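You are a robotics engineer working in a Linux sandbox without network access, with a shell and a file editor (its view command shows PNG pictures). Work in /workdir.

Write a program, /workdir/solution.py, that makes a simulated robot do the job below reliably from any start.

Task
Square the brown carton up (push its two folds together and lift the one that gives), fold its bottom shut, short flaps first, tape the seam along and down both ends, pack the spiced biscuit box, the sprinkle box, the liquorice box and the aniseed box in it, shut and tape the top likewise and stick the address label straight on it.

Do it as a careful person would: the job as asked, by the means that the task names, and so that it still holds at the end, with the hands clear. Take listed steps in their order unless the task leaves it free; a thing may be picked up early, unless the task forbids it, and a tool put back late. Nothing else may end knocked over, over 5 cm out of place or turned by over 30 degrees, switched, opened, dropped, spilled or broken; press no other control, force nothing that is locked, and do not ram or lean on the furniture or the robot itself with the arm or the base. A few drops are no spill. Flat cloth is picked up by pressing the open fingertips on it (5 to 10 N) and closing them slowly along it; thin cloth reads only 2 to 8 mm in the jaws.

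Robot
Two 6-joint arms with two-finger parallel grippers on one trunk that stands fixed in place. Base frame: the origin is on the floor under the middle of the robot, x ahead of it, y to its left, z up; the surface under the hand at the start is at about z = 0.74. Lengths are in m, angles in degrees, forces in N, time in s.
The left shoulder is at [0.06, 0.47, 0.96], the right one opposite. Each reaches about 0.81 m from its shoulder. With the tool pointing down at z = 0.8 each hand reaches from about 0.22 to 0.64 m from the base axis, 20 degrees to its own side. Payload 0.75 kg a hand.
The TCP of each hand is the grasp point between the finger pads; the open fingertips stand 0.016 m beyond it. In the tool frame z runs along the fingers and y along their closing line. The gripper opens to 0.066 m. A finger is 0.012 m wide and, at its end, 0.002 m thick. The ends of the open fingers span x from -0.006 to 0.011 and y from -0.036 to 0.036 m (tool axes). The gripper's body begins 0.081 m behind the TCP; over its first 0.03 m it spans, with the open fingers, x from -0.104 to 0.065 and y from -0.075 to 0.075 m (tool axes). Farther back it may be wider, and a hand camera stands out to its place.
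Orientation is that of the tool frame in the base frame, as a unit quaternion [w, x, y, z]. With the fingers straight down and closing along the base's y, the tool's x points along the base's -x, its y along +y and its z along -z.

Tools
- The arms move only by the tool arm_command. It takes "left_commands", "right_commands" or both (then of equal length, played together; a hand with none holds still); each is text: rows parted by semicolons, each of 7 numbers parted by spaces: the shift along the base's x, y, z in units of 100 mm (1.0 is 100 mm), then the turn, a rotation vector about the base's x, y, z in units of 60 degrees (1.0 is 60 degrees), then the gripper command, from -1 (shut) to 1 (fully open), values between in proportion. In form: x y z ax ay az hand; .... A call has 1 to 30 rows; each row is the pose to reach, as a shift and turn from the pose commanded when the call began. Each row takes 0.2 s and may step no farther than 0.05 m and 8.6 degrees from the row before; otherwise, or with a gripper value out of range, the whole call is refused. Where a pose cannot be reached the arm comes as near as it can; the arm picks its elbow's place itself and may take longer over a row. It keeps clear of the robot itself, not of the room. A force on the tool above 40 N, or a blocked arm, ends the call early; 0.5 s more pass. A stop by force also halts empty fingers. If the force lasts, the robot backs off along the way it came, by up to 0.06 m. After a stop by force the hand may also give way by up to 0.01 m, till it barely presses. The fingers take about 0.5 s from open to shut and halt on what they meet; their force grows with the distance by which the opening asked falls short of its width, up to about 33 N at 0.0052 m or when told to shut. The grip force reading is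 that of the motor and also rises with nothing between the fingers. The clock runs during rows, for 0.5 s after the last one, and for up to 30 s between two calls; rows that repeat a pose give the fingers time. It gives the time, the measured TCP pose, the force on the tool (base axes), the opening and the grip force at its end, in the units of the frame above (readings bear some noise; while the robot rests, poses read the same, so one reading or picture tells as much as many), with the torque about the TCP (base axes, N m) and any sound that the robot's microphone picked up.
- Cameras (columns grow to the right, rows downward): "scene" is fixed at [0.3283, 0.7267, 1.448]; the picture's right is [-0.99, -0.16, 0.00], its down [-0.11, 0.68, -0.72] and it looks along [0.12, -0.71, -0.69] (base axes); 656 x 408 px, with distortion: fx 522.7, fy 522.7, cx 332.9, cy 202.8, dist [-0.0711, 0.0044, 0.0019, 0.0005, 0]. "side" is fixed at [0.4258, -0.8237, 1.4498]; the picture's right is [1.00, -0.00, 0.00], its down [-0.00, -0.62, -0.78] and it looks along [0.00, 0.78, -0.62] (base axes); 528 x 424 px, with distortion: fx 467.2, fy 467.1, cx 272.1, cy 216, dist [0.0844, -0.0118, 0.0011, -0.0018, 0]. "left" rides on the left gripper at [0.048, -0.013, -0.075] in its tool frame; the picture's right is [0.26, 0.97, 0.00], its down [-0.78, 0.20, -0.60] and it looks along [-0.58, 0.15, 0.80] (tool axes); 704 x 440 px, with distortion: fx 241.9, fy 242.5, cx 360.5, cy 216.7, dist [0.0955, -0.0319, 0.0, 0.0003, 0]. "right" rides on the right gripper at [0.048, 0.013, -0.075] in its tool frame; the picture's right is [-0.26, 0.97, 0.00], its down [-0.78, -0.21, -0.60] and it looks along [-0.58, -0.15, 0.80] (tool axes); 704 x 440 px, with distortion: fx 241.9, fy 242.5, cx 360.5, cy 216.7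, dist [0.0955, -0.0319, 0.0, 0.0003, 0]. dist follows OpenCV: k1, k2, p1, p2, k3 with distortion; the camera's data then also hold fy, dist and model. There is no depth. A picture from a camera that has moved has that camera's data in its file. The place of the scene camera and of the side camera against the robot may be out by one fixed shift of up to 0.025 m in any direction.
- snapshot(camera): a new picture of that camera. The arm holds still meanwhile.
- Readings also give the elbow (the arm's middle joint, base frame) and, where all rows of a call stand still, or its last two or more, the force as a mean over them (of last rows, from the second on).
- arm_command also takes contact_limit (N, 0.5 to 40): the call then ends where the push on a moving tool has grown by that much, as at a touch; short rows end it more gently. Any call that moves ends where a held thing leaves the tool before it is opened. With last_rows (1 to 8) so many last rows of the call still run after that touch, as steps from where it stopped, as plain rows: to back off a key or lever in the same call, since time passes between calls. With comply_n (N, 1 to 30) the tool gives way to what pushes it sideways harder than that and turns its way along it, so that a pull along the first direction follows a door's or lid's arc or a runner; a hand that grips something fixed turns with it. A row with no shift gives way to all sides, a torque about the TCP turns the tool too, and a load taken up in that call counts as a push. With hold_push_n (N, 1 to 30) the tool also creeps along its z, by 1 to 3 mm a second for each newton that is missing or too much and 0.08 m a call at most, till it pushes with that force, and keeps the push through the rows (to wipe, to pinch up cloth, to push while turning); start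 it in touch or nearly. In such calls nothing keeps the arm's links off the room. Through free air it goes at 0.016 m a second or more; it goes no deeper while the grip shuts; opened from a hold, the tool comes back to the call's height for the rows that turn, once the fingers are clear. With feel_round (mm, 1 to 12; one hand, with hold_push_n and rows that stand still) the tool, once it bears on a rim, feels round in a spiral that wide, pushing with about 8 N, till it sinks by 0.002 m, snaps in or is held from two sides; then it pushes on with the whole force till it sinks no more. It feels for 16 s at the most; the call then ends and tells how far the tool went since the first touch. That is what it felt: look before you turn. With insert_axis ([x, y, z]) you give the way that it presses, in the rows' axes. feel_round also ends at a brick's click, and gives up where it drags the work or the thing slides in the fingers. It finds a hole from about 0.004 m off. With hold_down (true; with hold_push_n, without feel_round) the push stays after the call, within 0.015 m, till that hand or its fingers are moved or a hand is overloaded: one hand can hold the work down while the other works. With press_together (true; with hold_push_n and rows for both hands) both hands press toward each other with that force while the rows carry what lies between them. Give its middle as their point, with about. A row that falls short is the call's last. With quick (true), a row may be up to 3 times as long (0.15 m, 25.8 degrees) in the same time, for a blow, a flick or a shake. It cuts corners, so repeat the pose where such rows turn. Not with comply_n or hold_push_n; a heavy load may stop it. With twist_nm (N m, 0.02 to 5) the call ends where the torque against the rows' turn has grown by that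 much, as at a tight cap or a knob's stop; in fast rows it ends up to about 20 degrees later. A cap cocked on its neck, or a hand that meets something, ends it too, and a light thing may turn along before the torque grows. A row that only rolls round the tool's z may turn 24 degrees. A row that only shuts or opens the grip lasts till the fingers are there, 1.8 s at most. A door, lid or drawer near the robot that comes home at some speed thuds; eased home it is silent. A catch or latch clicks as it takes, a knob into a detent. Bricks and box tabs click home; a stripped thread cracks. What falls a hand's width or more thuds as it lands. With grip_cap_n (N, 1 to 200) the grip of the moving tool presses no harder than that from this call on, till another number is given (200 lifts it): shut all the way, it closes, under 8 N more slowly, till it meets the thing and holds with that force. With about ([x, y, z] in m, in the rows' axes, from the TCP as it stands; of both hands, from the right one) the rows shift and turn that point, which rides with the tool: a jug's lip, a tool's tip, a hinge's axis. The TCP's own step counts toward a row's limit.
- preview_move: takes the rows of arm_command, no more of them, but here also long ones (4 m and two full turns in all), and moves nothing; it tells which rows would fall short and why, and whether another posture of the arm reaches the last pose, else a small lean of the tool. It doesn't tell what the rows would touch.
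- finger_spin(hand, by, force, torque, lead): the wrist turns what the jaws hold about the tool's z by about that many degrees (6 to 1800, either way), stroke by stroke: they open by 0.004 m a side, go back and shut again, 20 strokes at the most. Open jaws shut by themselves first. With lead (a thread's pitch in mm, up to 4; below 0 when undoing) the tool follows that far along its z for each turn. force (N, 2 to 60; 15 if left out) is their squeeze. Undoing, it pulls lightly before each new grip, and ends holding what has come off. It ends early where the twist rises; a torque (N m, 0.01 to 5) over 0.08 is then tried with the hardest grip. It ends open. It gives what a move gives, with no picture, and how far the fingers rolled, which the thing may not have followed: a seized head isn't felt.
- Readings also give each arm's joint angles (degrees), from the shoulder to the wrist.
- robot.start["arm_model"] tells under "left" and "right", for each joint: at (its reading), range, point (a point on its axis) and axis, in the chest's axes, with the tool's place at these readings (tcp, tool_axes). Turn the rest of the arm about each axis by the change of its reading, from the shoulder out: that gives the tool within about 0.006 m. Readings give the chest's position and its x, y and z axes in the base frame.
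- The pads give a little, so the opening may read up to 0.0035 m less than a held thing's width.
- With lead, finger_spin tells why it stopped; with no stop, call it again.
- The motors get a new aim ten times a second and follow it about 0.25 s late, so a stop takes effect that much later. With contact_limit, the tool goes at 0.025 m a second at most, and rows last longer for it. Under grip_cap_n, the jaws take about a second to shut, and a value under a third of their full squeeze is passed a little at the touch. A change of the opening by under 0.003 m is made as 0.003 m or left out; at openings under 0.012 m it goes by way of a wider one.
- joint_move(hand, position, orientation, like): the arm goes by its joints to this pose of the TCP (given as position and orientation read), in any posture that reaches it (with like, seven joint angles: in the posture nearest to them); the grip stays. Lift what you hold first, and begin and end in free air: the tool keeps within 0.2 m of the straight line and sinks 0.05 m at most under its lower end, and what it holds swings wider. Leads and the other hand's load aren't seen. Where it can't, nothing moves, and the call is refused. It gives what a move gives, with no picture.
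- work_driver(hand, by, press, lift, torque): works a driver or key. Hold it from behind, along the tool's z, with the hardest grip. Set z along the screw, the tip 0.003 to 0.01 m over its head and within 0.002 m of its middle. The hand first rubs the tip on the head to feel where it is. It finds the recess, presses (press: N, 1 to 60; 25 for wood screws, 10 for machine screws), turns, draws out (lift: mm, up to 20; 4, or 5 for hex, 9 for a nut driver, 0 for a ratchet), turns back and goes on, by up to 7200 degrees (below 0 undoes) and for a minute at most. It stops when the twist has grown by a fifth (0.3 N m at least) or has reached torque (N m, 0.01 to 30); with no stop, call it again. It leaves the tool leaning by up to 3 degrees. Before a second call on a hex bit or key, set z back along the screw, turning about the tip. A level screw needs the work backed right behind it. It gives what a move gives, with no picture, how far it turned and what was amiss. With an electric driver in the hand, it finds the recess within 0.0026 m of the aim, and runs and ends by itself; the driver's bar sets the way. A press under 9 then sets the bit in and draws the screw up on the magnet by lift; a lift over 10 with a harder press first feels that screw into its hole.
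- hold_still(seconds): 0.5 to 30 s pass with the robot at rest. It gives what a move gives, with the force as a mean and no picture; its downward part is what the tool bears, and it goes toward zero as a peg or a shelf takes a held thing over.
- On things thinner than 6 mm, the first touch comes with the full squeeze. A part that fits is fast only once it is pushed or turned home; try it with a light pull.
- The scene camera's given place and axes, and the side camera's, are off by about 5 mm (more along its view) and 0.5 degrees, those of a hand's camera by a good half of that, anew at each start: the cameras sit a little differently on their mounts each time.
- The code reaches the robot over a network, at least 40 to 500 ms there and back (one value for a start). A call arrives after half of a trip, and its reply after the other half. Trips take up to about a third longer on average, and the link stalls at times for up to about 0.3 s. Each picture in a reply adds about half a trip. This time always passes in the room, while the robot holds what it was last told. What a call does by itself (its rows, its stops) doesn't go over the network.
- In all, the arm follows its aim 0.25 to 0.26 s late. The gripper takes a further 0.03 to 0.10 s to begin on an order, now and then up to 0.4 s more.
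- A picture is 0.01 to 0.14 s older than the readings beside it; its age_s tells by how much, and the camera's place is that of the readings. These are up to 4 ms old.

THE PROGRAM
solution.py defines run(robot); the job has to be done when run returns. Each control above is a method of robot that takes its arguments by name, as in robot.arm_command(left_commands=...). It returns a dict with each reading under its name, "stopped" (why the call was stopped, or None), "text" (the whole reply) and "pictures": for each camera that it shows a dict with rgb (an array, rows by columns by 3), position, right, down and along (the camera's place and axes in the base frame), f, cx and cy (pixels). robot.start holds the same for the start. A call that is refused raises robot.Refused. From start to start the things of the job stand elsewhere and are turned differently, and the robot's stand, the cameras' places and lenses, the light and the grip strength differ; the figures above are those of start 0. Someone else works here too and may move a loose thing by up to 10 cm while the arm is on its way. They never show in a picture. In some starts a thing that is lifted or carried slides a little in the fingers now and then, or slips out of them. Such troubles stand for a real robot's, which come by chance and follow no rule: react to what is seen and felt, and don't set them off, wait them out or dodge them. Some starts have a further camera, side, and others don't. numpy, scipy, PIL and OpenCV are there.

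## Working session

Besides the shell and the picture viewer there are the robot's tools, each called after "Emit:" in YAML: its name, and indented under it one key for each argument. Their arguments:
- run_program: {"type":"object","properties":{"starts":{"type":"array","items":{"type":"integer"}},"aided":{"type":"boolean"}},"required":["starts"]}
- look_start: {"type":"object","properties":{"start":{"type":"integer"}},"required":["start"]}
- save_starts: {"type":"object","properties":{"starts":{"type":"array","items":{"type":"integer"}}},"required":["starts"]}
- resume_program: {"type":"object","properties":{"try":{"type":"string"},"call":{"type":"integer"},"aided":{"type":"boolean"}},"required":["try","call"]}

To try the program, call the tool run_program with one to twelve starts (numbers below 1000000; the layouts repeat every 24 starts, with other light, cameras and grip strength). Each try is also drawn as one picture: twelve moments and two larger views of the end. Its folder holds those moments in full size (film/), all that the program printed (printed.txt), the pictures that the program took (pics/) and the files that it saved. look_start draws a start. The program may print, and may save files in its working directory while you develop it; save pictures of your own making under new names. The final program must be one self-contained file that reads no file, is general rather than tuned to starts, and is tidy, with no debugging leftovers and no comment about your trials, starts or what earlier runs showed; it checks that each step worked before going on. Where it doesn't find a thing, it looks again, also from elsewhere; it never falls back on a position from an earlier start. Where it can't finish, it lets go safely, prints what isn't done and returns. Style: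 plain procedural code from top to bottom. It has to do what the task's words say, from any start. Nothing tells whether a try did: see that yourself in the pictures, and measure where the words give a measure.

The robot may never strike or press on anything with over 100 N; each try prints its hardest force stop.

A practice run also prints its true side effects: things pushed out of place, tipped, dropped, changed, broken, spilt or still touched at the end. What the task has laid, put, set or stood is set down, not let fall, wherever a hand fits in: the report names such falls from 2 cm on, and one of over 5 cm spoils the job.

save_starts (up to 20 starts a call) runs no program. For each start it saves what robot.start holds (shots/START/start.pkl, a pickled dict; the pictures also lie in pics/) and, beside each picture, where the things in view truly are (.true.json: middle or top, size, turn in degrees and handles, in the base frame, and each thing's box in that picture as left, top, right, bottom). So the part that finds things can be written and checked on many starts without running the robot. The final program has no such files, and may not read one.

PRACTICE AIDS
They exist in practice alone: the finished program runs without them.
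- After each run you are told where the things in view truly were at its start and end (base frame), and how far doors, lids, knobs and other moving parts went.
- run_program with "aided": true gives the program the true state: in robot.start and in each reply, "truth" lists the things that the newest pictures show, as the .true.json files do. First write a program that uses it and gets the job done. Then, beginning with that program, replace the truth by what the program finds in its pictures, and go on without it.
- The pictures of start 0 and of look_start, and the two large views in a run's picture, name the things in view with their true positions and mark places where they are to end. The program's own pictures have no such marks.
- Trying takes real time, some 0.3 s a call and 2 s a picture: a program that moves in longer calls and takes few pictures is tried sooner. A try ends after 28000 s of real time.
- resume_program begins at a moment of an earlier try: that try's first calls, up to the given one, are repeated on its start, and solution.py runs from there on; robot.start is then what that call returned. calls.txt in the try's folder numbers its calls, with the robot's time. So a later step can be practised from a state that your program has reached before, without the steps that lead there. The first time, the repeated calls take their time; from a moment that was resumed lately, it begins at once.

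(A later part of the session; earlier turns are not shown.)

View /workdir/v/a.png

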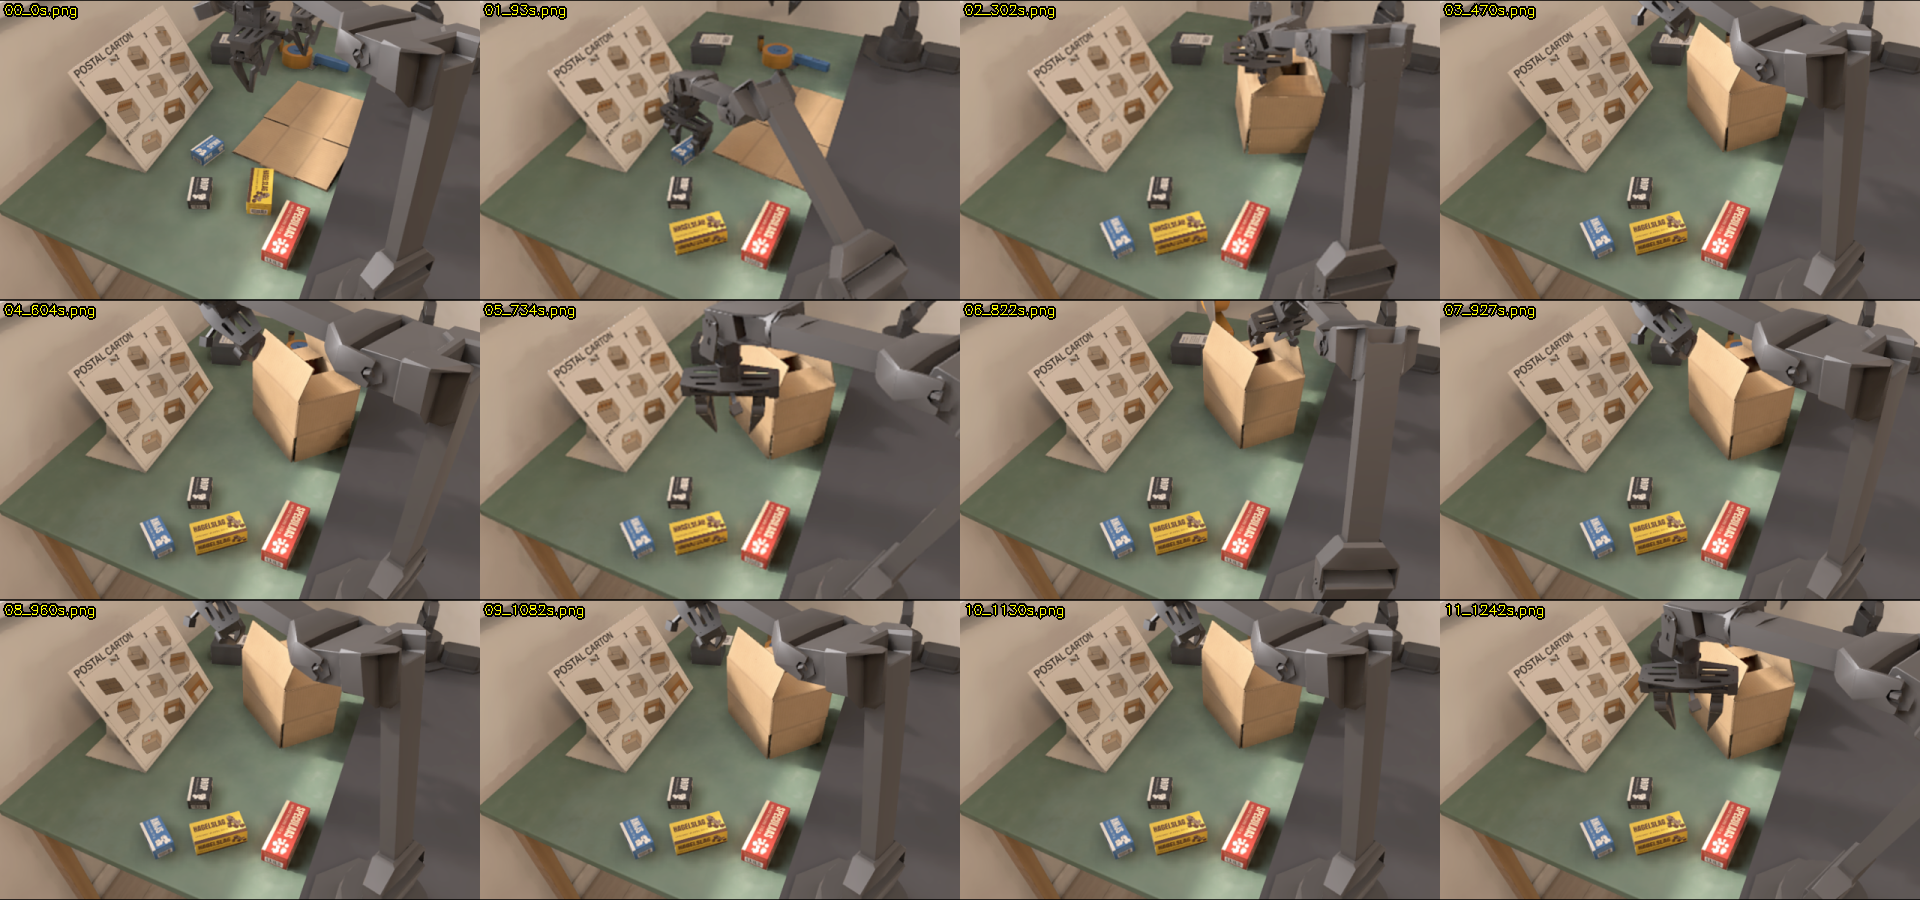

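```bash
cd /workdir && ls src && wc -l src/*.py && cat build.py && cat src/job.py
```

```text
cam.py
dbg.py
devrun.py
e1.py
e2.py
e3.py
e4.py
find.py
flap.py
job.py
kin.py
label.py
mot.py
pack.py
see.py
sq.py
stand.py
start.py
tape.py
turn.py
watch.py
x0.py
xlib.py
    37 src/cam.py
    58 src/dbg.py
    46 src/devrun.py
    39 src/e1.py
    31 src/e2.py
    19 src/e3.py
     8 src/e4.py
   257 src/find.py
   111 src/flap.py
    39 src/job.py
   134 src/kin.py
    85 src/label.py
   329 src/mot.py
   315 src/pack.py
   229 src/see.py
   113 src/sq.py
    36 src/stand.py
    65 src/start.py
   250 src/tape.py
    83 src/turn.py
   112 src/watch.py
    46 src/x0.py
    28 src/xlib.py
  2470 total
import sys,glob,os,pickle,re
# usage: build.py [stop=N] [@run:start:mark] | final
P='kin cam mot see dbg sq stand flap turn tape pack label find watch start job devrun'.split()
A=sys.argv[1:]
if 'final' in A: P=[p for p in P if p not in ('dbg','devrun')]
s=''.join(open('/workdir/src/%s.py'%p).read() for p in P)
if 'final' in A:
    s=re.sub(r'^ +(dprint|st|show|mark)\(.*\n','',s,flags=re.M)
else:
    b=None
    for a in A:
        if a[0]=='@':
            r,st,m=a[1:].split(':')
            d=glob.glob('/workdir/runs/%03d_start%s'%(int(r),st))[0]
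            b=open(d+'/mark_%s.pkl'%m,'rb').read();print('resume',os.path.basename(d),pickle.loads(b)['n'])
    s+='\nSTOP_AT = %d\nRESUME = %r\n'%(([int(a[5:]) for a in A if a.startswith('stop=')]+[99])[0],b)
open('/workdir/solution.py','w').write(s)
compile(s,'solution.py','exec')


JOB = [('find the things', survey),
       *[('make room round the ' + name, make_room, name) for name in BOXES],
       ('square the carton up', square_up),
       ('stand the carton on end', stand_on_end),
       ('fold the bottom shut', fold_flaps),
       ('tape the bottom', tape_seam, 'tape bottom'),
       ('turn the carton over', turn_over),
       *[('pack the ' + name, pack, name) for name in BOXES],
       ('fold the top shut', fold_flaps),
       ('tape the top', tape_seam, 'tape top'),
       ('put the tape gun back', put_gun_home),
       ('stick the label on', stick_label)]


def persist(step, *args):
    """Calls a step, which looks and then acts, until it reports its work done. After trouble the hands withdraw first."""
    troubled = False
    for _ in range(12):
        try:
            if troubled:
                withdraw()
            troubled = False
            if step(*args):
                return True
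        except (RuntimeError, S['robot'].Refused) as trouble:
            print('Trouble:', trouble)
            troubled = True
    return False


def run(robot):
    begin(robot)
    for k, (_, *step) in enumerate(JOB):
        if not persist(*step):
            print('Not done:', '; '.join(what for what, *_ in JOB[k:]))
            break
    persist(withdraw)
```

```bash
cd /workdir && cat src/see.py
```

```text
LONG, SHORT, DEEP, CARD = 0.24, 0.17, 0.101, 0.0035
FINGER = np.array([(x, y, z) for z, xs, ys in ((0.018, (-0.008, 0.011), (-0.002, 0.005)),
                                                (-0.035, (-0.011, 0.028), (-0.002, 0.026)),
                                                (-0.062, (-0.014, 0.034), (-0.002, 0.036)))
                   for x in xs for y in ys])
LENS = {h: pose([0.048, 0.013 * m, -0.075], frame([-0.577, -0.1535 * m, 0.802], x=[-0.257 * m, 0.966, 0]))
        for h, m in MIRROR.items()}


def clear_of_fingers(view):
    """1 where a picture isn't covered by the fingers of its own hand."""
    mask = np.ones(view['rgb'].shape[:2], np.uint8)
    if view['camera'] in HANDS:
        for side in (1, -1):
            c = at(inv(LENS[view['camera']]), (FINGER + [0, view['opening'] / 2, 0]) * [1, side, 1])
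            uv = c[:, :2] / np.maximum(c[:, 2:], 0.004) * 1.04 * view['K'][0, 0] + view['K'][:2, 2]
            cv2.fillConvexPoly(mask, cv2.convexHull(uv.astype(np.int32)), 0)
    return cv2.erode(mask, np.ones((11, 11), np.uint8))


def colours(view):
    """Redness, yellowness and brightness of each pixel."""
    if 'colours' not in view:
        f = cv2.GaussianBlur(view['rgb'].astype(np.float32), (0, 0), 0.8) + 4
        view['colours'] = np.log(f[..., 0] / f[..., 1]), np.log(f[..., 1] / f[..., 2]), f.max(2)
        view['clear'] = clear_of_fingers(view).astype(np.float32)
    return view['colours']


def ramp(v, a, b):
    return np.clip((v - a) / (b - a), 0, 1)


def card_colour(view):
    red, yellow, bright = colours(view)
    return (ramp(red, 0.0, 0.1) * ramp(red, 0.55, 0.45) * ramp(yellow, 0.1, 0.18) * ramp(yellow, 0.68, 0.55)
            * ramp(bright, 30, 50))


def glare(view):
    """Where a picture is overexposed, so that its colours tell nothing."""
    return ramp(cv2.GaussianBlur(view['rgb'][..., 0].astype(np.float32), (0, 0), 0.8), 235, 250)


def table_colour(view):
    red, yellow, bright = colours(view)
    return ramp(yellow / 2 - red, 0.05, 0.12) * ramp(red, 0.05, 0) * ramp(yellow, -0.1, -0.03) * ramp(bright, 18, 30) * (1 - glare(view))


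def warmth(view):
    f = view['rgb'].astype(np.float32)
    return cv2.GaussianBlur(2 * f[..., 0] - f[..., 1] - f[..., 2], (0, 0), 0.6) / 100


def edge_samples(a, b, inward, spacing=0.006):
    """Points along an edge, each with a second point along it and a third inside its face."""
    a, b = np.array(a, float), np.array(b, float)
    P = a + (b - a) * np.linspace(0.07, 0.93, max(3, int(np.linalg.norm(b - a) / spacing)))[:, None]
    return np.stack([P, P + 0.002 * unit(b - a), P + 0.002 * unit(inward)], 1)


def across_edges(view, samples):
    """The pixels of edge samples and the directions from them into their faces."""
    p, along, inside = np.moveaxis(project(view, samples), 1, 0)
    n = (along - p)[:, ::-1] * [-1, 1]
    return p, n * (np.sign(((inside - p) * n).sum(1)) / (np.linalg.norm(n, axis=1) + 1e-9))[:, None]


def find_edges(view, field, samples, reach, least=0.04):
    """Searches across each edge sample for the steepest rise of a field toward its inside."""
    p, n = across_edges(view, samples)
    s = np.arange(-reach - 3, reach + 3.01, 0.5)
    uv = p[:, None] + n[:, None] * s[:, None]
    seen = cv2.erode((sample(view['clear'], uv) > 0.99).astype(np.uint8), np.ones((1, 11), np.uint8), borderValue=0)
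    rise = gaussian_filter1d(sample(field, uv), 1.5 if reach < 10 else 3, axis=1, order=1) * seen
    k = np.clip((rise * (1 - 0.4 * np.abs(s) / reach)).argmax(1), 1, len(s) - 2)
    i = np.arange(len(k))
    a, b, c = rise[i, k - 1], rise[i, k], rise[i, k + 1]
    good = np.flatnonzero((b > least) & (a > 0) & (c > 0))
    at_s = s[k] + np.clip(0.25 * (a - c) / np.minimum(a - 2 * b + c, -1e-6), -0.25, 0.25)
    return good, (p + n * at_s[:, None])[good], n[good]


def edge_misses(view, P, found, T=None):
    good, uv, n = found
    return np.nan_to_num(((project(view, P[good], T) - uv) * n).sum(1), nan=50.0)


def descend(misses, x, scale):
    """Robust steps toward the least misses, for unknowns that are scaled by how doubtful they are."""
    for _ in range(3):
        r = np.concatenate(misses(x))
        J = np.array([np.concatenate(misses(x + d)) - r for d in np.eye(len(x)) * 0.01]).T / 0.01
        w = 1 / (1 + (r / scale) ** 2) / (4 * scale) ** 2
        x = x - np.linalg.solve(J.T @ (J * w[:, None]) + np.eye(len(x)), J.T @ (w * r) + x)
    return x


def level_pose(x, y, yaw, z=TABLE):
    return pose([x, y, z], rz(np.radians(yaw)))


def flat_outline():
    """The upper outline of the flat carton, about the middle of its lower long wall."""
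    low, high, a, d, c = 2 * CARD, 0.0132, LONG / 2, LONG / 2 - SHORT, -LONG / 2 - SHORT
    edges = [edge_samples([-0.05, a + 0.0005, low], [0.05, a + 0.0005, low], [0, -1, 0]),
             edge_samples([-0.05, c - 0.0005, high], [0.05, c - 0.0005, high], [0, 1, 0])]
    for s in (1, -1):
        edges += [edge_samples([s * 0.134, a - 0.003, low], [s * 0.134, d + 0.003, high], [-s, 0, 0]),
                  edge_samples([s * 0.1372, d - 0.003, high], [s * 0.1372, c + 0.003, high], [-s, 0, 0]),
                  edge_samples([s * 0.055, a - 0.003, low], [s * 0.133, a - 0.003, low], [0, -1, 0]),
                  edge_samples([s * 0.055, c + 0.003, high], [s * 0.137, c + 0.003, high], [0, 1, 0])]
    return np.concatenate(edges)


def calibrate(views, place, doubt=(60, 60, 20)):
    """Fits joint offsets, camera mounts and the flat carton's place to pictures of its outline."""
    cameras = sorted({v['camera'] for v in views})
    outline = flat_outline()
    spread = list(doubt) + [1.2, 0.8, 0.8, 2.5, 2.5, 5, 7, 7, 0.7] * 2
    for camera in cameras:
        spread += [3.5, 3.5, 5, 0.3, 0.3, 0.3] if camera in HANDS else [15, 15, 15, 0.6, 0.6, 0.6]
    spread = np.array(spread)

    def unpack(x):
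        x = x * spread
        C = level_pose(place[0] + x[0] / 1000, place[1] + x[1] / 1000, place[2] + x[2])
        return C, dict(zip(HANDS, x[3:21].reshape(2, 9))), dict(zip(cameras, x[21:].reshape(-1, 6)))

    def misses(x):
        C, offset, mount = unpack(x)
        P = at(C, outline[:, 0])
        return [edge_misses(v, P, f, camera_pose(v, offset.get(v['camera']), mount[v['camera']]))
                for v, f in zip(views, found)]

    x = np.zeros(len(spread))
    for reach in (50, 35, 20, 10, 5, 3):
        C, offset, mount = unpack(x)
        found = []
        for v in views:
            v['T'] = camera_pose(v, offset.get(v['camera']), mount[v['camera']])
            coarse = card_colour(v) * (1 - table_colour(v))
            found.append(find_edges(v, coarse if reach > 8 else warmth(v), at(C, outline), reach))
        x = descend(misses, x, max(reach / 5, 0.5))
    agree = [int((np.abs(r) < 1).sum()) for r in misses(x)]
    return (*unpack(x), agree)


CELL = 0.004
MAP_X, MAP_Y = np.meshgrid(np.arange(0.1, 0.9, CELL), np.arange(-0.76, 0.72, CELL))


def from_above(view, field, z):
    """A field of a picture laid out on a level over the table; 0 where it isn't seen."""
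    colours(view)
    return sample(field * view['clear'], project(view, np.stack([MAP_X, MAP_Y, np.full(MAP_X.shape, z)], -1)))


def best_place(score, shape, reach, yaws, allowed=1):
    """Where a shape (a function of x and y) fits a map best: (fit, x, y, yaw)."""
    n = int(reach / CELL)
    X, Y = np.meshgrid(np.arange(-n, n + 1) * CELL, np.arange(-n, n + 1) * CELL)
    best = (-9.0,)
    for yaw in yaws:
        c, s = np.cos(np.radians(yaw)), np.sin(np.radians(yaw))
        kernel = shape(c * X + s * Y, c * Y - s * X).astype(np.float32)
        fit = cv2.filter2D(score, -1, kernel / np.abs(kernel).sum(), borderType=cv2.BORDER_CONSTANT) * allowed
        k = fit.argmax()
        best = max(best, (fit.flat[k], MAP_X.flat[k], MAP_Y.flat[k], yaw))
    return best


def rectangle(length, width, rim):
    def shape(x, y):
        outside = np.maximum(np.abs(x) - length / 2, np.abs(y) - width / 2)
        return (outside < 0) - 1.0 * ((outside >= 0) & (outside < rim))
    return shape


def find_flat_carton(views):
    score = sum(from_above(v, card_colour(v) - table_colour(v), TABLE + 0.01) for v in views)
    fit, x, y, yaw = best_place(np.clip(score, -1, 1), rectangle(0.272, LONG + SHORT, 0.04), 0.31, range(-45, 46, 3))
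    return (*at(level_pose(x, y, yaw), [0, SHORT / 2, 0])[:2], yaw) if fit > 0.4 else None


DOWN = frame(-UP, x=[-1, 0, 0])
REST = {h: pose([0.33, -0.3 * m, 1.03], frame([0, 0.15 * m, -1], x=[-0.3, -m, 0])) for h, m in MIRROR.items()}


def clear_of_shoulder(h, place):
    """The place's x, or as much more as keeps a hand there off the arm's own base."""
    return max(place[0], SHOULDER[h][0] + np.sqrt(max(0.29 ** 2 - (place[1] - SHOULDER[h][1]) ** 2, 0)))


def survey_poses(h, target, count):
    """Poses on a hand's own side whose camera sees the target, as unlike in their joints as may be."""
    found = []
    for x in (0.28, 0.38, 0.47):
        for out in (0.17, 0.26):
            for z in (0.93, 1.04):
                place = np.array([x, target[1] - MIRROR[h] * out, z])
                place[0] = clear_of_shoulder(h, place)
                for roll in range(0, 360, 30):
                    for dip in (0, 20):
                        sight = frame(target - place - [0, 0, 0.05], x=rz(np.radians(roll))[:, 0]) @ rx(np.radians(-dip))
                        T = pose(place, sight @ LENS[h][:3, :3].T)
                        q = posture(h, T)
                        if q is not None and 15 < q[4] < 112 and abs(q[3]) < 80 and abs(q[5]) < 120 and T[2, 2] < -0.35:
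                            found.append((q, T))
    Q = np.array([q for q, _ in found]) * [1.5, 1, 1, 1, 1, 0.6]
    chosen = [int(np.abs(Q - Q.mean(0)).sum(1).argmin())]
    while len(chosen) < count:
        chosen.append(int(np.linalg.norm(Q[:, None] - Q[chosen], axis=2).min(1).argmax()))
    return [found[k][1] for k in sorted(chosen, key=lambda k: -Q[k, 5])]


def sighting(h, place, target, dip=15):
    """The handiest pose from which a hand's camera at a place sees the target clear of its fingers."""
    best, usual = (1e9, None), posture(h, REST[h])
    place = [clear_of_shoulder(h, place), *place[1:]]
    for roll in range(0, 360, 15):
        sight = frame(np.subtract(target, place), x=rz(np.radians(roll))[:, 0]) @ rx(np.radians(-dip))
        T = pose(place, sight) @ inv(LENS[h])
        q = posture(h, T)
        if q is not None and 12 < q[4] < 115:
            best = min(best, (np.abs(q - usual).sum() + 200 * T[2, 2], roll, T))
    return within_reach(h, pose(place, DOWN)) if best[-1] is None else best[-1]
```

```bash
cd /workdir && cat src/find.py src/start.py
```

```text
def blue_colour(view):
    red, yellow, _ = colours(view)
    return ramp(-red, 0.08, 0.2) * ramp(-yellow, 0.05, 0.18)


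def red_colour(view):
    red, yellow, _ = colours(view)
    return ramp(red - yellow, 0.15, 0.35) * ramp(red, 0.1, 0.25)


def yellow_colour(view):
    red, yellow, _ = colours(view)
    return ramp(yellow - 1.6 * red, 0.2, 0.4) * ramp(red, -0.03, 0.03)


def orange_colour(view):
    red, yellow, _ = colours(view)
    return ramp(red, 0.15, 0.25) * ramp(yellow, 0.45, 0.65)


def grey_colour(view):
    red, yellow, _ = colours(view)
    return ramp(np.abs(red - 0.03), 0.17, 0.1) * ramp(np.abs(yellow - 0.03), 0.25, 0.17) * (1 - table_colour(view))


def whiteness(view):
    """How much whiter than the table each pixel is, as a logarithm."""
    least = np.log(cv2.GaussianBlur(view['rgb'].min(2).astype(np.float32), (0, 0), 0.7) + 4)
    return least - np.average(least, weights=table_colour(view) + 1e-3)


def seen_from_above(views, fields, levels):
    """The mean of the pictures' fields on some levels over the table."""
    total = sum(from_above(v, f, z) for v, f in zip(views, fields) for z in levels)
    count = sum(from_above(v, 1, z) for v in views for z in levels)
    return total / (count + 0.1 * len(levels) * len(views))


def around(place, reach):
    return np.hypot(MAP_X - place[0], MAP_Y - place[1]) < reach


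def cuboid(xs, ys, zs):
    corners = np.array(list(itertools.product(xs, ys, zs)), float)
    return corners[[[0, 1, 3, 2], [4, 5, 7, 6], [0, 1, 5, 4], [2, 3, 7, 6], [0, 2, 6, 4], [1, 3, 7, 5]]]


def disc(middle, radius):
    rim = np.array([rz(a)[:, 0] * radius * 1.007 + middle for a in np.radians(np.arange(0, 361, 15))])
    return np.array([[middle, *rim[k:k + 3]] for k in range(0, 24, 2)])


def rim_samples(faces):
    """Edge samples round each of some four-cornered faces."""
    along = (np.roll(faces, -1, 1) - faces)[:, :, None]
    P = faces[:, :, None] + along * np.linspace(0.08, 0.92, 10)[:, None]
    return np.stack([P, P + 0.02 * along, P + 0.02 * (faces.mean(1)[:, None, None] - P)], 3).reshape(-1, 3, 3)


def on_silhouette(view, samples):
    """Which edge samples bound the picture of the faces, with the pixels just inside and just outside them."""
    p, n = across_edges(view, samples)
    covered = np.zeros(view['clear'].shape, np.uint8)
    for face in p.reshape(-1, 40, 2):
        face = face[np.isfinite(face[:, 0])]
        if len(face) > 2:
            cv2.fillPoly(covered, [np.round(face).astype(np.int32)], 1)
    uv = p[:, None] + n[:, None] * np.array([3, -3, -6])[:, None]
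    chosen = np.flatnonzero((sample(view['clear'], uv) > 0.99).all(1) & (sample(covered, uv)[:, 1:] == 0).all(1))
    return chosen, uv[chosen, :2]


def agreement(views, fields, faces):
    """Counts the samples of the faces' silhouettes where the fields rise as they should, are low inside, and are high outside."""
    samples, counts = rim_samples(faces), np.zeros(3)
    for v, field in zip(views, fields):
        uv = on_silhouette(v, samples)[1]
        inside, outside = sample(field, uv).T if len(uv) else np.zeros((2, 1))
        counts += (inside - outside > 0.6).sum(), (inside < -0.5).sum(), (outside > 0.7).sum()
    return counts


def fit_shape(views, fields, shape, guess, doubt, reaches=(24, 14, 8, 4, 3)):
    """Fits a shape's numbers so that its silhouette lies where the fields rise. Gives them and a quality from 0 to 1."""
    n, x = len(guess), np.zeros(len(guess) + 2 * len(views))
    slack = np.array([[0.8 if v['camera'] in HANDS else 2.5] for v in views])

    def misses(x):
        P = rim_samples(shape(guess + x[:n] * doubt))[:, 0]
        return [edge_misses(v, P[k], f) + f[2] @ shift for v, (k, f), shift in zip(views, found, x[n:].reshape(-1, 2) * slack)]

    for reach in reaches:
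        samples, found = rim_samples(shape(guess + x[:n] * doubt)), []
        for v, field in zip(views, fields):
            k = np.append(on_silhouette(v, samples)[0], 0)
            found.append((k, find_edges(v, field, samples[k], reach)))
        x = descend(misses, x, max(reach / 5, 0.7))
    counts = agreement(views, fields, shape(guess + x[:n] * doubt))
    return guess + x[:n] * doubt, counts[0] / (counts.sum() + 10)


def find_box(views, name, last=None):
    """A box's pose and its size as it lies, on its back or on its side, with the quality of the fit. Its last pose narrows the search."""
    own = [BOX_COLOURS[name](v) for v in views]
    levels = TABLE + np.array([0.012, 0.028])
    score = seen_from_above(views, own, levels) - 0.4 * ramp(seen_from_above(views, map(table_colour, views), levels), 0, 0.35)
    places = [best_place(score, rectangle(*BOXES[name][:2], 0.016), 0.1, range(0, 180, 10),
                         (MAP_X > 0.22) & ((MAP_Y > -0.22) if last is None else around(last[:3, 3], 0.16)))[1:]]
    if last is not None:
        places.append((*last[:2, 3], yaw_of(last)))
    fields, fits = [0.4 * c - table_colour(v) for v, c in zip(views, own)], []
    for place, (size, favour) in itertools.product(places, ((BOXES[name], 0.0), (BOXES[name][[0, 2, 1]], -0.08))):
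        faces = cuboid(*(size[:, None] * [[-0.5, 0.5], [-0.5, 0.5], [0, 1]]))
        p, quality = fit_shape(views, fields, lambda p: at(level_pose(*p), faces), np.array(place), [0.015, 0.015, 12], (14, 8, 4, 3))
        fits.append((level_pose(*p), size, quality + favour))
    return max(fits, key=lambda fit: fit[2])


BOX_COLOURS = dict(zip(BOXES, (red_colour, yellow_colour, lambda view: grey_colour(view) - blue_colour(view), blue_colour)))
HUB, GUN_LEVEL = np.array([0.036, 0.01, 0.0]), 0.769


def gun_faces():
    """The blue parts of the tape gun: the hub's upper side and the handle."""
    handle = [cuboid(xs, (-0.027, -0.006), (-0.015, 0.015)) for xs in ((-0.152, -0.08), (-0.08, -0.024))]
    return np.vstack([disc(HUB + 0.0245 * UP, 0.0355), *handle])


def gun_in_hand(view):
    """The right hand's pose in the frame of the gun that it holds, with the quality of the fit."""
    def held(p):
        return ON_HANDLE @ inv(small_pose(p))

    view = dict(view, T=inv(view['tool']) @ view['read'] @ small_pose(S['mount']['right']))
    fits = [fit_shape([view], [2 * blue_colour(view) - 1], lambda p: at(inv(held(p)), gun_faces()),
                      np.array([0, 0, 0, 0, droop, 0.0]), [5, 1, 5, 0.5, 8, 0.5], (40, 24, 12, 6, 4)) for droop in (0, -12, -24)]
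    p, quality = max(fits, key=lambda fit: fit[1])
    return held(p), quality


def find_gun(views, last=None):
    """The lying gun's pose, with the quality of the fit. Its last pose narrows the search."""
    def seen(x, y):
        r, off = np.hypot(x - HUB[0], y - HUB[1]), np.maximum(np.abs(x + 0.089) - 0.064, np.abs(y + 0.016) - 0.012)
        return np.where((r < 0.037) | (off < 0), 1.0, -0.5 * ((r < 0.055) | (off < 0.015)))

    fields = [blue_colour(v) - table_colour(v) - orange_colour(v) * (v['camera'] == 'right') for v in views]
    score = seen_from_above(views, [blue_colour(v) for v in views], [GUN_LEVEL + 0.02])
    places = [best_place(score, seen, 0.18, range(-180, 180, 6), (MAP_Y < -0.1) if last is None else around(last[:3, 3], 0.16))[1:]]
    if last is not None:
        places.append((*last[:2, 3], yaw_of(last)))
    p, quality = max((fit_shape(views, fields, lambda p: at(level_pose(*p, GUN_LEVEL), gun_faces()), np.array(place), [0.015, 0.015, 8], (14, 8, 4, 3))
                      for place in places), key=lambda fit: fit[1])
    return level_pose(*p, GUN_LEVEL), quality


def label_face():
    return cuboid(*(LABEL[:, None] * [-0.5, 0.5]), (0, 0))[-1:]


def fit_label(views, level, near, yaws):
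    """The label on a level, within a few centimetres of a place."""
    score = seen_from_above(views, [np.clip(whiteness(v), -0.3, 1.2) for v in views], [level])
    _, *place = best_place(score + 0.3, rectangle(*LABEL, 0.019), 0.11, yaws, around(near, 0.06))
    paper = at(level_pose(*place, level), lattice((-0.04, 0.04), (-0.028, 0.028), (0, 0), 5))[None]
    fields = [np.clip(4 * (whiteness(v) - np.percentile(sample(whiteness(v), project(v, paper)), 75) + 0.25), -1, 1) for v in views]
    p, quality = fit_shape(views, fields, lambda p: at(level_pose(*p, level), label_face()), np.array(place), [0.012, 0.012, 8], (12, 6, 3))
    return level_pose(*p, level), quality


def find_label(views):
    """The label on its feeder, which is the one grey block on the right."""
    score = seen_from_above(views, [grey_colour(v) - table_colour(v) for v in views], [LABEL_LEVEL - 0.005])
    _, x, y, _ = best_place(score, rectangle(0.135, 0.118, 0.03), 0.14, range(-45, 45, 15), around([0.65, -0.36], 0.27))
    return fit_label(views, LABEL_LEVEL, (x - 0.015, y), range(-66, 67, 6))


def carton_faces(shear, upper, lower):
    """The walls and flaps of the upright carton; flaps are given by their angles: near, far, left, right."""
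    a = np.radians(shear)
    x, y = (SHORT / 2 + CARD * np.cos(a)) * rz(a)[:, 0], np.array([0, LONG / 2 + CARD * np.cos(a), 0])
    faces = []
    for k, (out, half) in enumerate(((-x, y), (x, y), (y, x), (-y, x))):
        inward = unit(np.cross(half, UP)) * -np.sign(np.cross(half, UP) @ out)
        faces.append([out + i * half + j * TOP * UP for i, j in ((-1, -1), (1, -1), (1, 1), (-1, 1))])
        for up, angle in ((UP, np.radians(upper[k])), (-UP, np.radians(lower[k]))):
            hinge, edge = out + up * (RIM + 0.002 * np.sin(angle)), half - unit(half) * 0.005
            free = (FLAP if k < 2 else FLAP - CARD) * (up * np.cos(angle) + inward * np.sin(angle))
            faces.append([hinge - edge, hinge + edge, hinge + edge + free, hinge - edge + free])
    return np.array(faces)


def lying_tube(x, y, yaw, angle):
    """The middle of the tube that lies on a long wall at x and y, with its short walls raised by an angle."""
    t = np.radians(angle)
    return level_pose(x, y, yaw) @ pose([0, -SHORT / 2 * np.cos(t), SIDE * np.sin(t) + CARD * np.cos(t) ** 2])


def lying_faces(p):
    return at(lying_tube(*p[:4]) @ pose([0, 0, 0], ry(-np.pi / 2)), carton_faces(p[3] - 90, p[4:8], p[8:12]))


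def standing_faces(p, level):
    return at(level_pose(*p[:3], level), carton_faces(p[3], p[4:8], p[8:12]))


def in_sight(view, P, faces):
    """Which points none of some rectangular faces hides from a camera."""
    eye = view['T'][:3, 3]
    A = np.stack(np.broadcast_arrays(faces[:, 1] - faces[:, 0], faces[:, 3] - faces[:, 0], eye - P[:, None]), -1)
    u, v, t = (np.linalg.pinv(A) @ (eye - faces[:, 0])[..., None])[..., 0].T
    return ~((np.abs(u - 0.5) < 0.5) & (np.abs(v - 0.5) < 0.5) & (t < 0.97)).any(0)


def flap_contrast(view, faces, k):
    """How well a picture shows the three free edges of a flap, whatever lies behind them."""
    if 'tones' not in view:
        view['tones'] = cv2.GaussianBlur(np.log(view['rgb'].astype(np.float32) + 10), (0, 0), 0.8)
    samples = rim_samples(faces[[k]])[10:]
    p, n = across_edges(view, samples)
    seen = in_sight(view, samples[:, 0], np.delete(faces, k, 0)) & (sample(view['clear'], p[None])[0] > 0.99)
    steps = lattice((-3, 3), (-3, 3), (0, 0), 7)[::7, :2]
    patch = sample(view['tones'], p[:, None] + steps @ np.stack([n, n[:, ::-1] * [1, -1]], 1)).reshape(-1, 7, 7, 3)
    across = np.linalg.norm((patch[:, 2:] - patch[:, :-2]).mean(2), axis=-1).max(1)
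    along = np.linalg.norm((patch[:, :, 4:] - patch[:, :, :3]).mean(2), axis=-1).mean(1)
    return (ramp(across - along, 0.1, 0.7) - 0.4) @ (seen * np.repeat([1, 0.5, 1], 10))


def fit_carton(views, shape, guess, doubt, all_round):
    """Fits a carton's shape from where it is expected, from where its footprint fits and, if asked, from all round."""
    fields = [np.maximum(card_colour(v) + orange_colour(v), 0.65 * glare(v)) - table_colour(v) for v in views]

    def score(p):
        return agreement(views, fields, shape(p)) @ [1, -1, -1]

    def flap_score(p, k):
        return score(p) if k > 1 else agreement(views, fields, shape(p)) @ [0.3, -1, 0] + sum(flap_contrast(v, shape(p), 1 + 3 * k) for v in views)

    corners = shape(guess).reshape(-1, 3)
    own = at(inv(level_pose(*guess[:3])), corners)
    levels = TABLE + own[:, 2].max() * np.array([0.2, 0.5, 0.8])
    _, *place = best_place(seen_from_above(views, fields, levels), rectangle(*np.ptp(own[:, :2], axis=0), 0.04), 0.3,
                           guess[2] + np.arange(-56, 57, 7), around(corners.mean(0), 0.2))
    guesses = [guess, np.array([*at(level_pose(*place), -(own.max(0) + own.min(0)) / 2)[:2], place[2], *guess[3:]])]
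    if all_round:
        steps = itertools.product(*[np.arange(-4, 5) * 0.025] * 2, (-15, 0, 15), (-20, 0, 20))
        guesses += sorted((guess + np.pad(step, (0, 8)) for step in steps), key=score)[-3:]
    p = max((fit_shape(views, fields, shape, g, doubt) for g in guesses), key=lambda fit: fit[1])[0]
    sheared = max((p + np.eye(12)[3] * change for change in range(-28, 29, 4)), key=score)
    if score(sheared) > score(p) + 8:
        p = fit_shape(views, fields, shape, sheared, doubt)[0]
    for k, margin in ((2, 8), (3, 8), (0, 4), (1, 4)):
        bent = max((np.where(np.arange(12) == 4 + k, angle, p) for angle in range(-27, 94, 3)), key=lambda p: flap_score(p, k))
        p = bent if flap_score(bent, k) > flap_score(p, k) + margin else p
    return fit_shape(views, fields, shape, p, np.multiply(doubt, np.repeat([1, 0.1, 1], [4, 2, 6])), (8, 4, 3))


def survey():
    """Calibrates arms and cameras on the flat carton and finds the other things."""
    travel(REST, 0.95)
    views = look_round()
    place = find_flat_carton(views)
    if place is None:
        travel(dict(overlook(np.array([0.45, y, TABLE])) for y in (0.1, -0.1)), 0.95)
        views += look_round()
        place = find_flat_carton(views)
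    if place is None:
        raise RuntimeError('the flat carton is not to be seen')
    middle = at(level_pose(*place), [0, -SHORT / 2, 0])
    for left, right in zip(*[survey_poses(h, middle, 7) for h in HANDS]):
        travel({'left': left, 'right': right}, 0.92)
        views += [look(h) for h in HANDS]
    C, S['offset'], S['mount'], agree = calibrate(views, place)
    dprint('agree %s' % agree)
    for h in HANDS:
        aim_here(h)
    S['maybe'] = []
    expect(C, 2, STRAIGHT, STRAIGHT)
    travel(dict(overlook(np.array([0.5, y, TABLE])) for y in (0.3, -0.38)), 0.95)
    check_carton()
    views += look_round()
    for v in views:
        v['T'] = camera_pose(v, S['offset'].get(v['camera']), S['mount'][v['camera']])
    take_stock(views)
    return True


def take_stock(views):
    """Notes where the table and the things are, and shifts the stations clear of its edge, the gun and the feeder."""
    green = (np.max([from_above(v, table_colour(v), TABLE) for v in views], 0) > 0.5).astype(np.uint8)
    _, parts = cv2.connectedComponents(cv2.morphologyEx(green, cv2.MORPH_OPEN, np.ones((5, 5), np.uint8)))
    top = parts == np.bincount(parts[parts > 0]).argmax()
    S['table'] = cv2.convexHull(np.column_stack([MAP_X[top], MAP_Y[top]]).astype(np.float32))
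    S['boxes'], S['packed'], S['held'] = {}, [], DROOPED
    for name in BOXES:
        *found, quality = find_box(views, name)
        S['boxes'][name] = found if quality > 0.7 else search(name, lambda views: find_box(views, name), [0.45, 0.25])
    for what, find, near in (('tape gun', find_gun, [0.42, -0.42]), ('label', find_label, [0.64, -0.35])):
        found, quality = find(views)
        S[what] = found if quality > 0.68 else search(what, find, near)[0]
    S['gun home'] = S['tape gun']
    edge = min([x for x in MAP_X[0] if on_table([(x, -0.15), (x, 0.05)])] + [0.32])
    choose_stations(edge)


def on_table(points):
    return all(cv2.pointPolygonTest(S['table'], (float(p[0]), float(p[1])), False) > 0 for p in points)


def choose_stations(edge):
    """Shifts the places where the carton is worked on clear of the table's edge, the gun and the label feeder."""
    S['shift'] = np.array([max(edge - 0.25, 0), np.clip(at(S['tape gun'], HUB)[1] + 0.34, 0, 0.07), 0])
    S['stations'] = {name: np.add(place, S['shift']) for name, place in STATIONS.items()}
    for y in np.arange(S['shift'][1], 0.1, 0.01):
        S['stations']['tape top'] = np.add(STATIONS['tape top'], [S['shift'][0] + 0.12 * y, y, 150 * y])
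        if y == S['shift'][1]:
            S['stations']['tape bottom'] = S['stations']['tape top']
        gun = gun_at(station('tape top', SQUAT), 0, -PAST_END - 0.02, -LEG, STEEP) @ inv(S['held'])
        if distance_to(feeder(), at(gun, gun_points())).min() > 0.012:
            break
```

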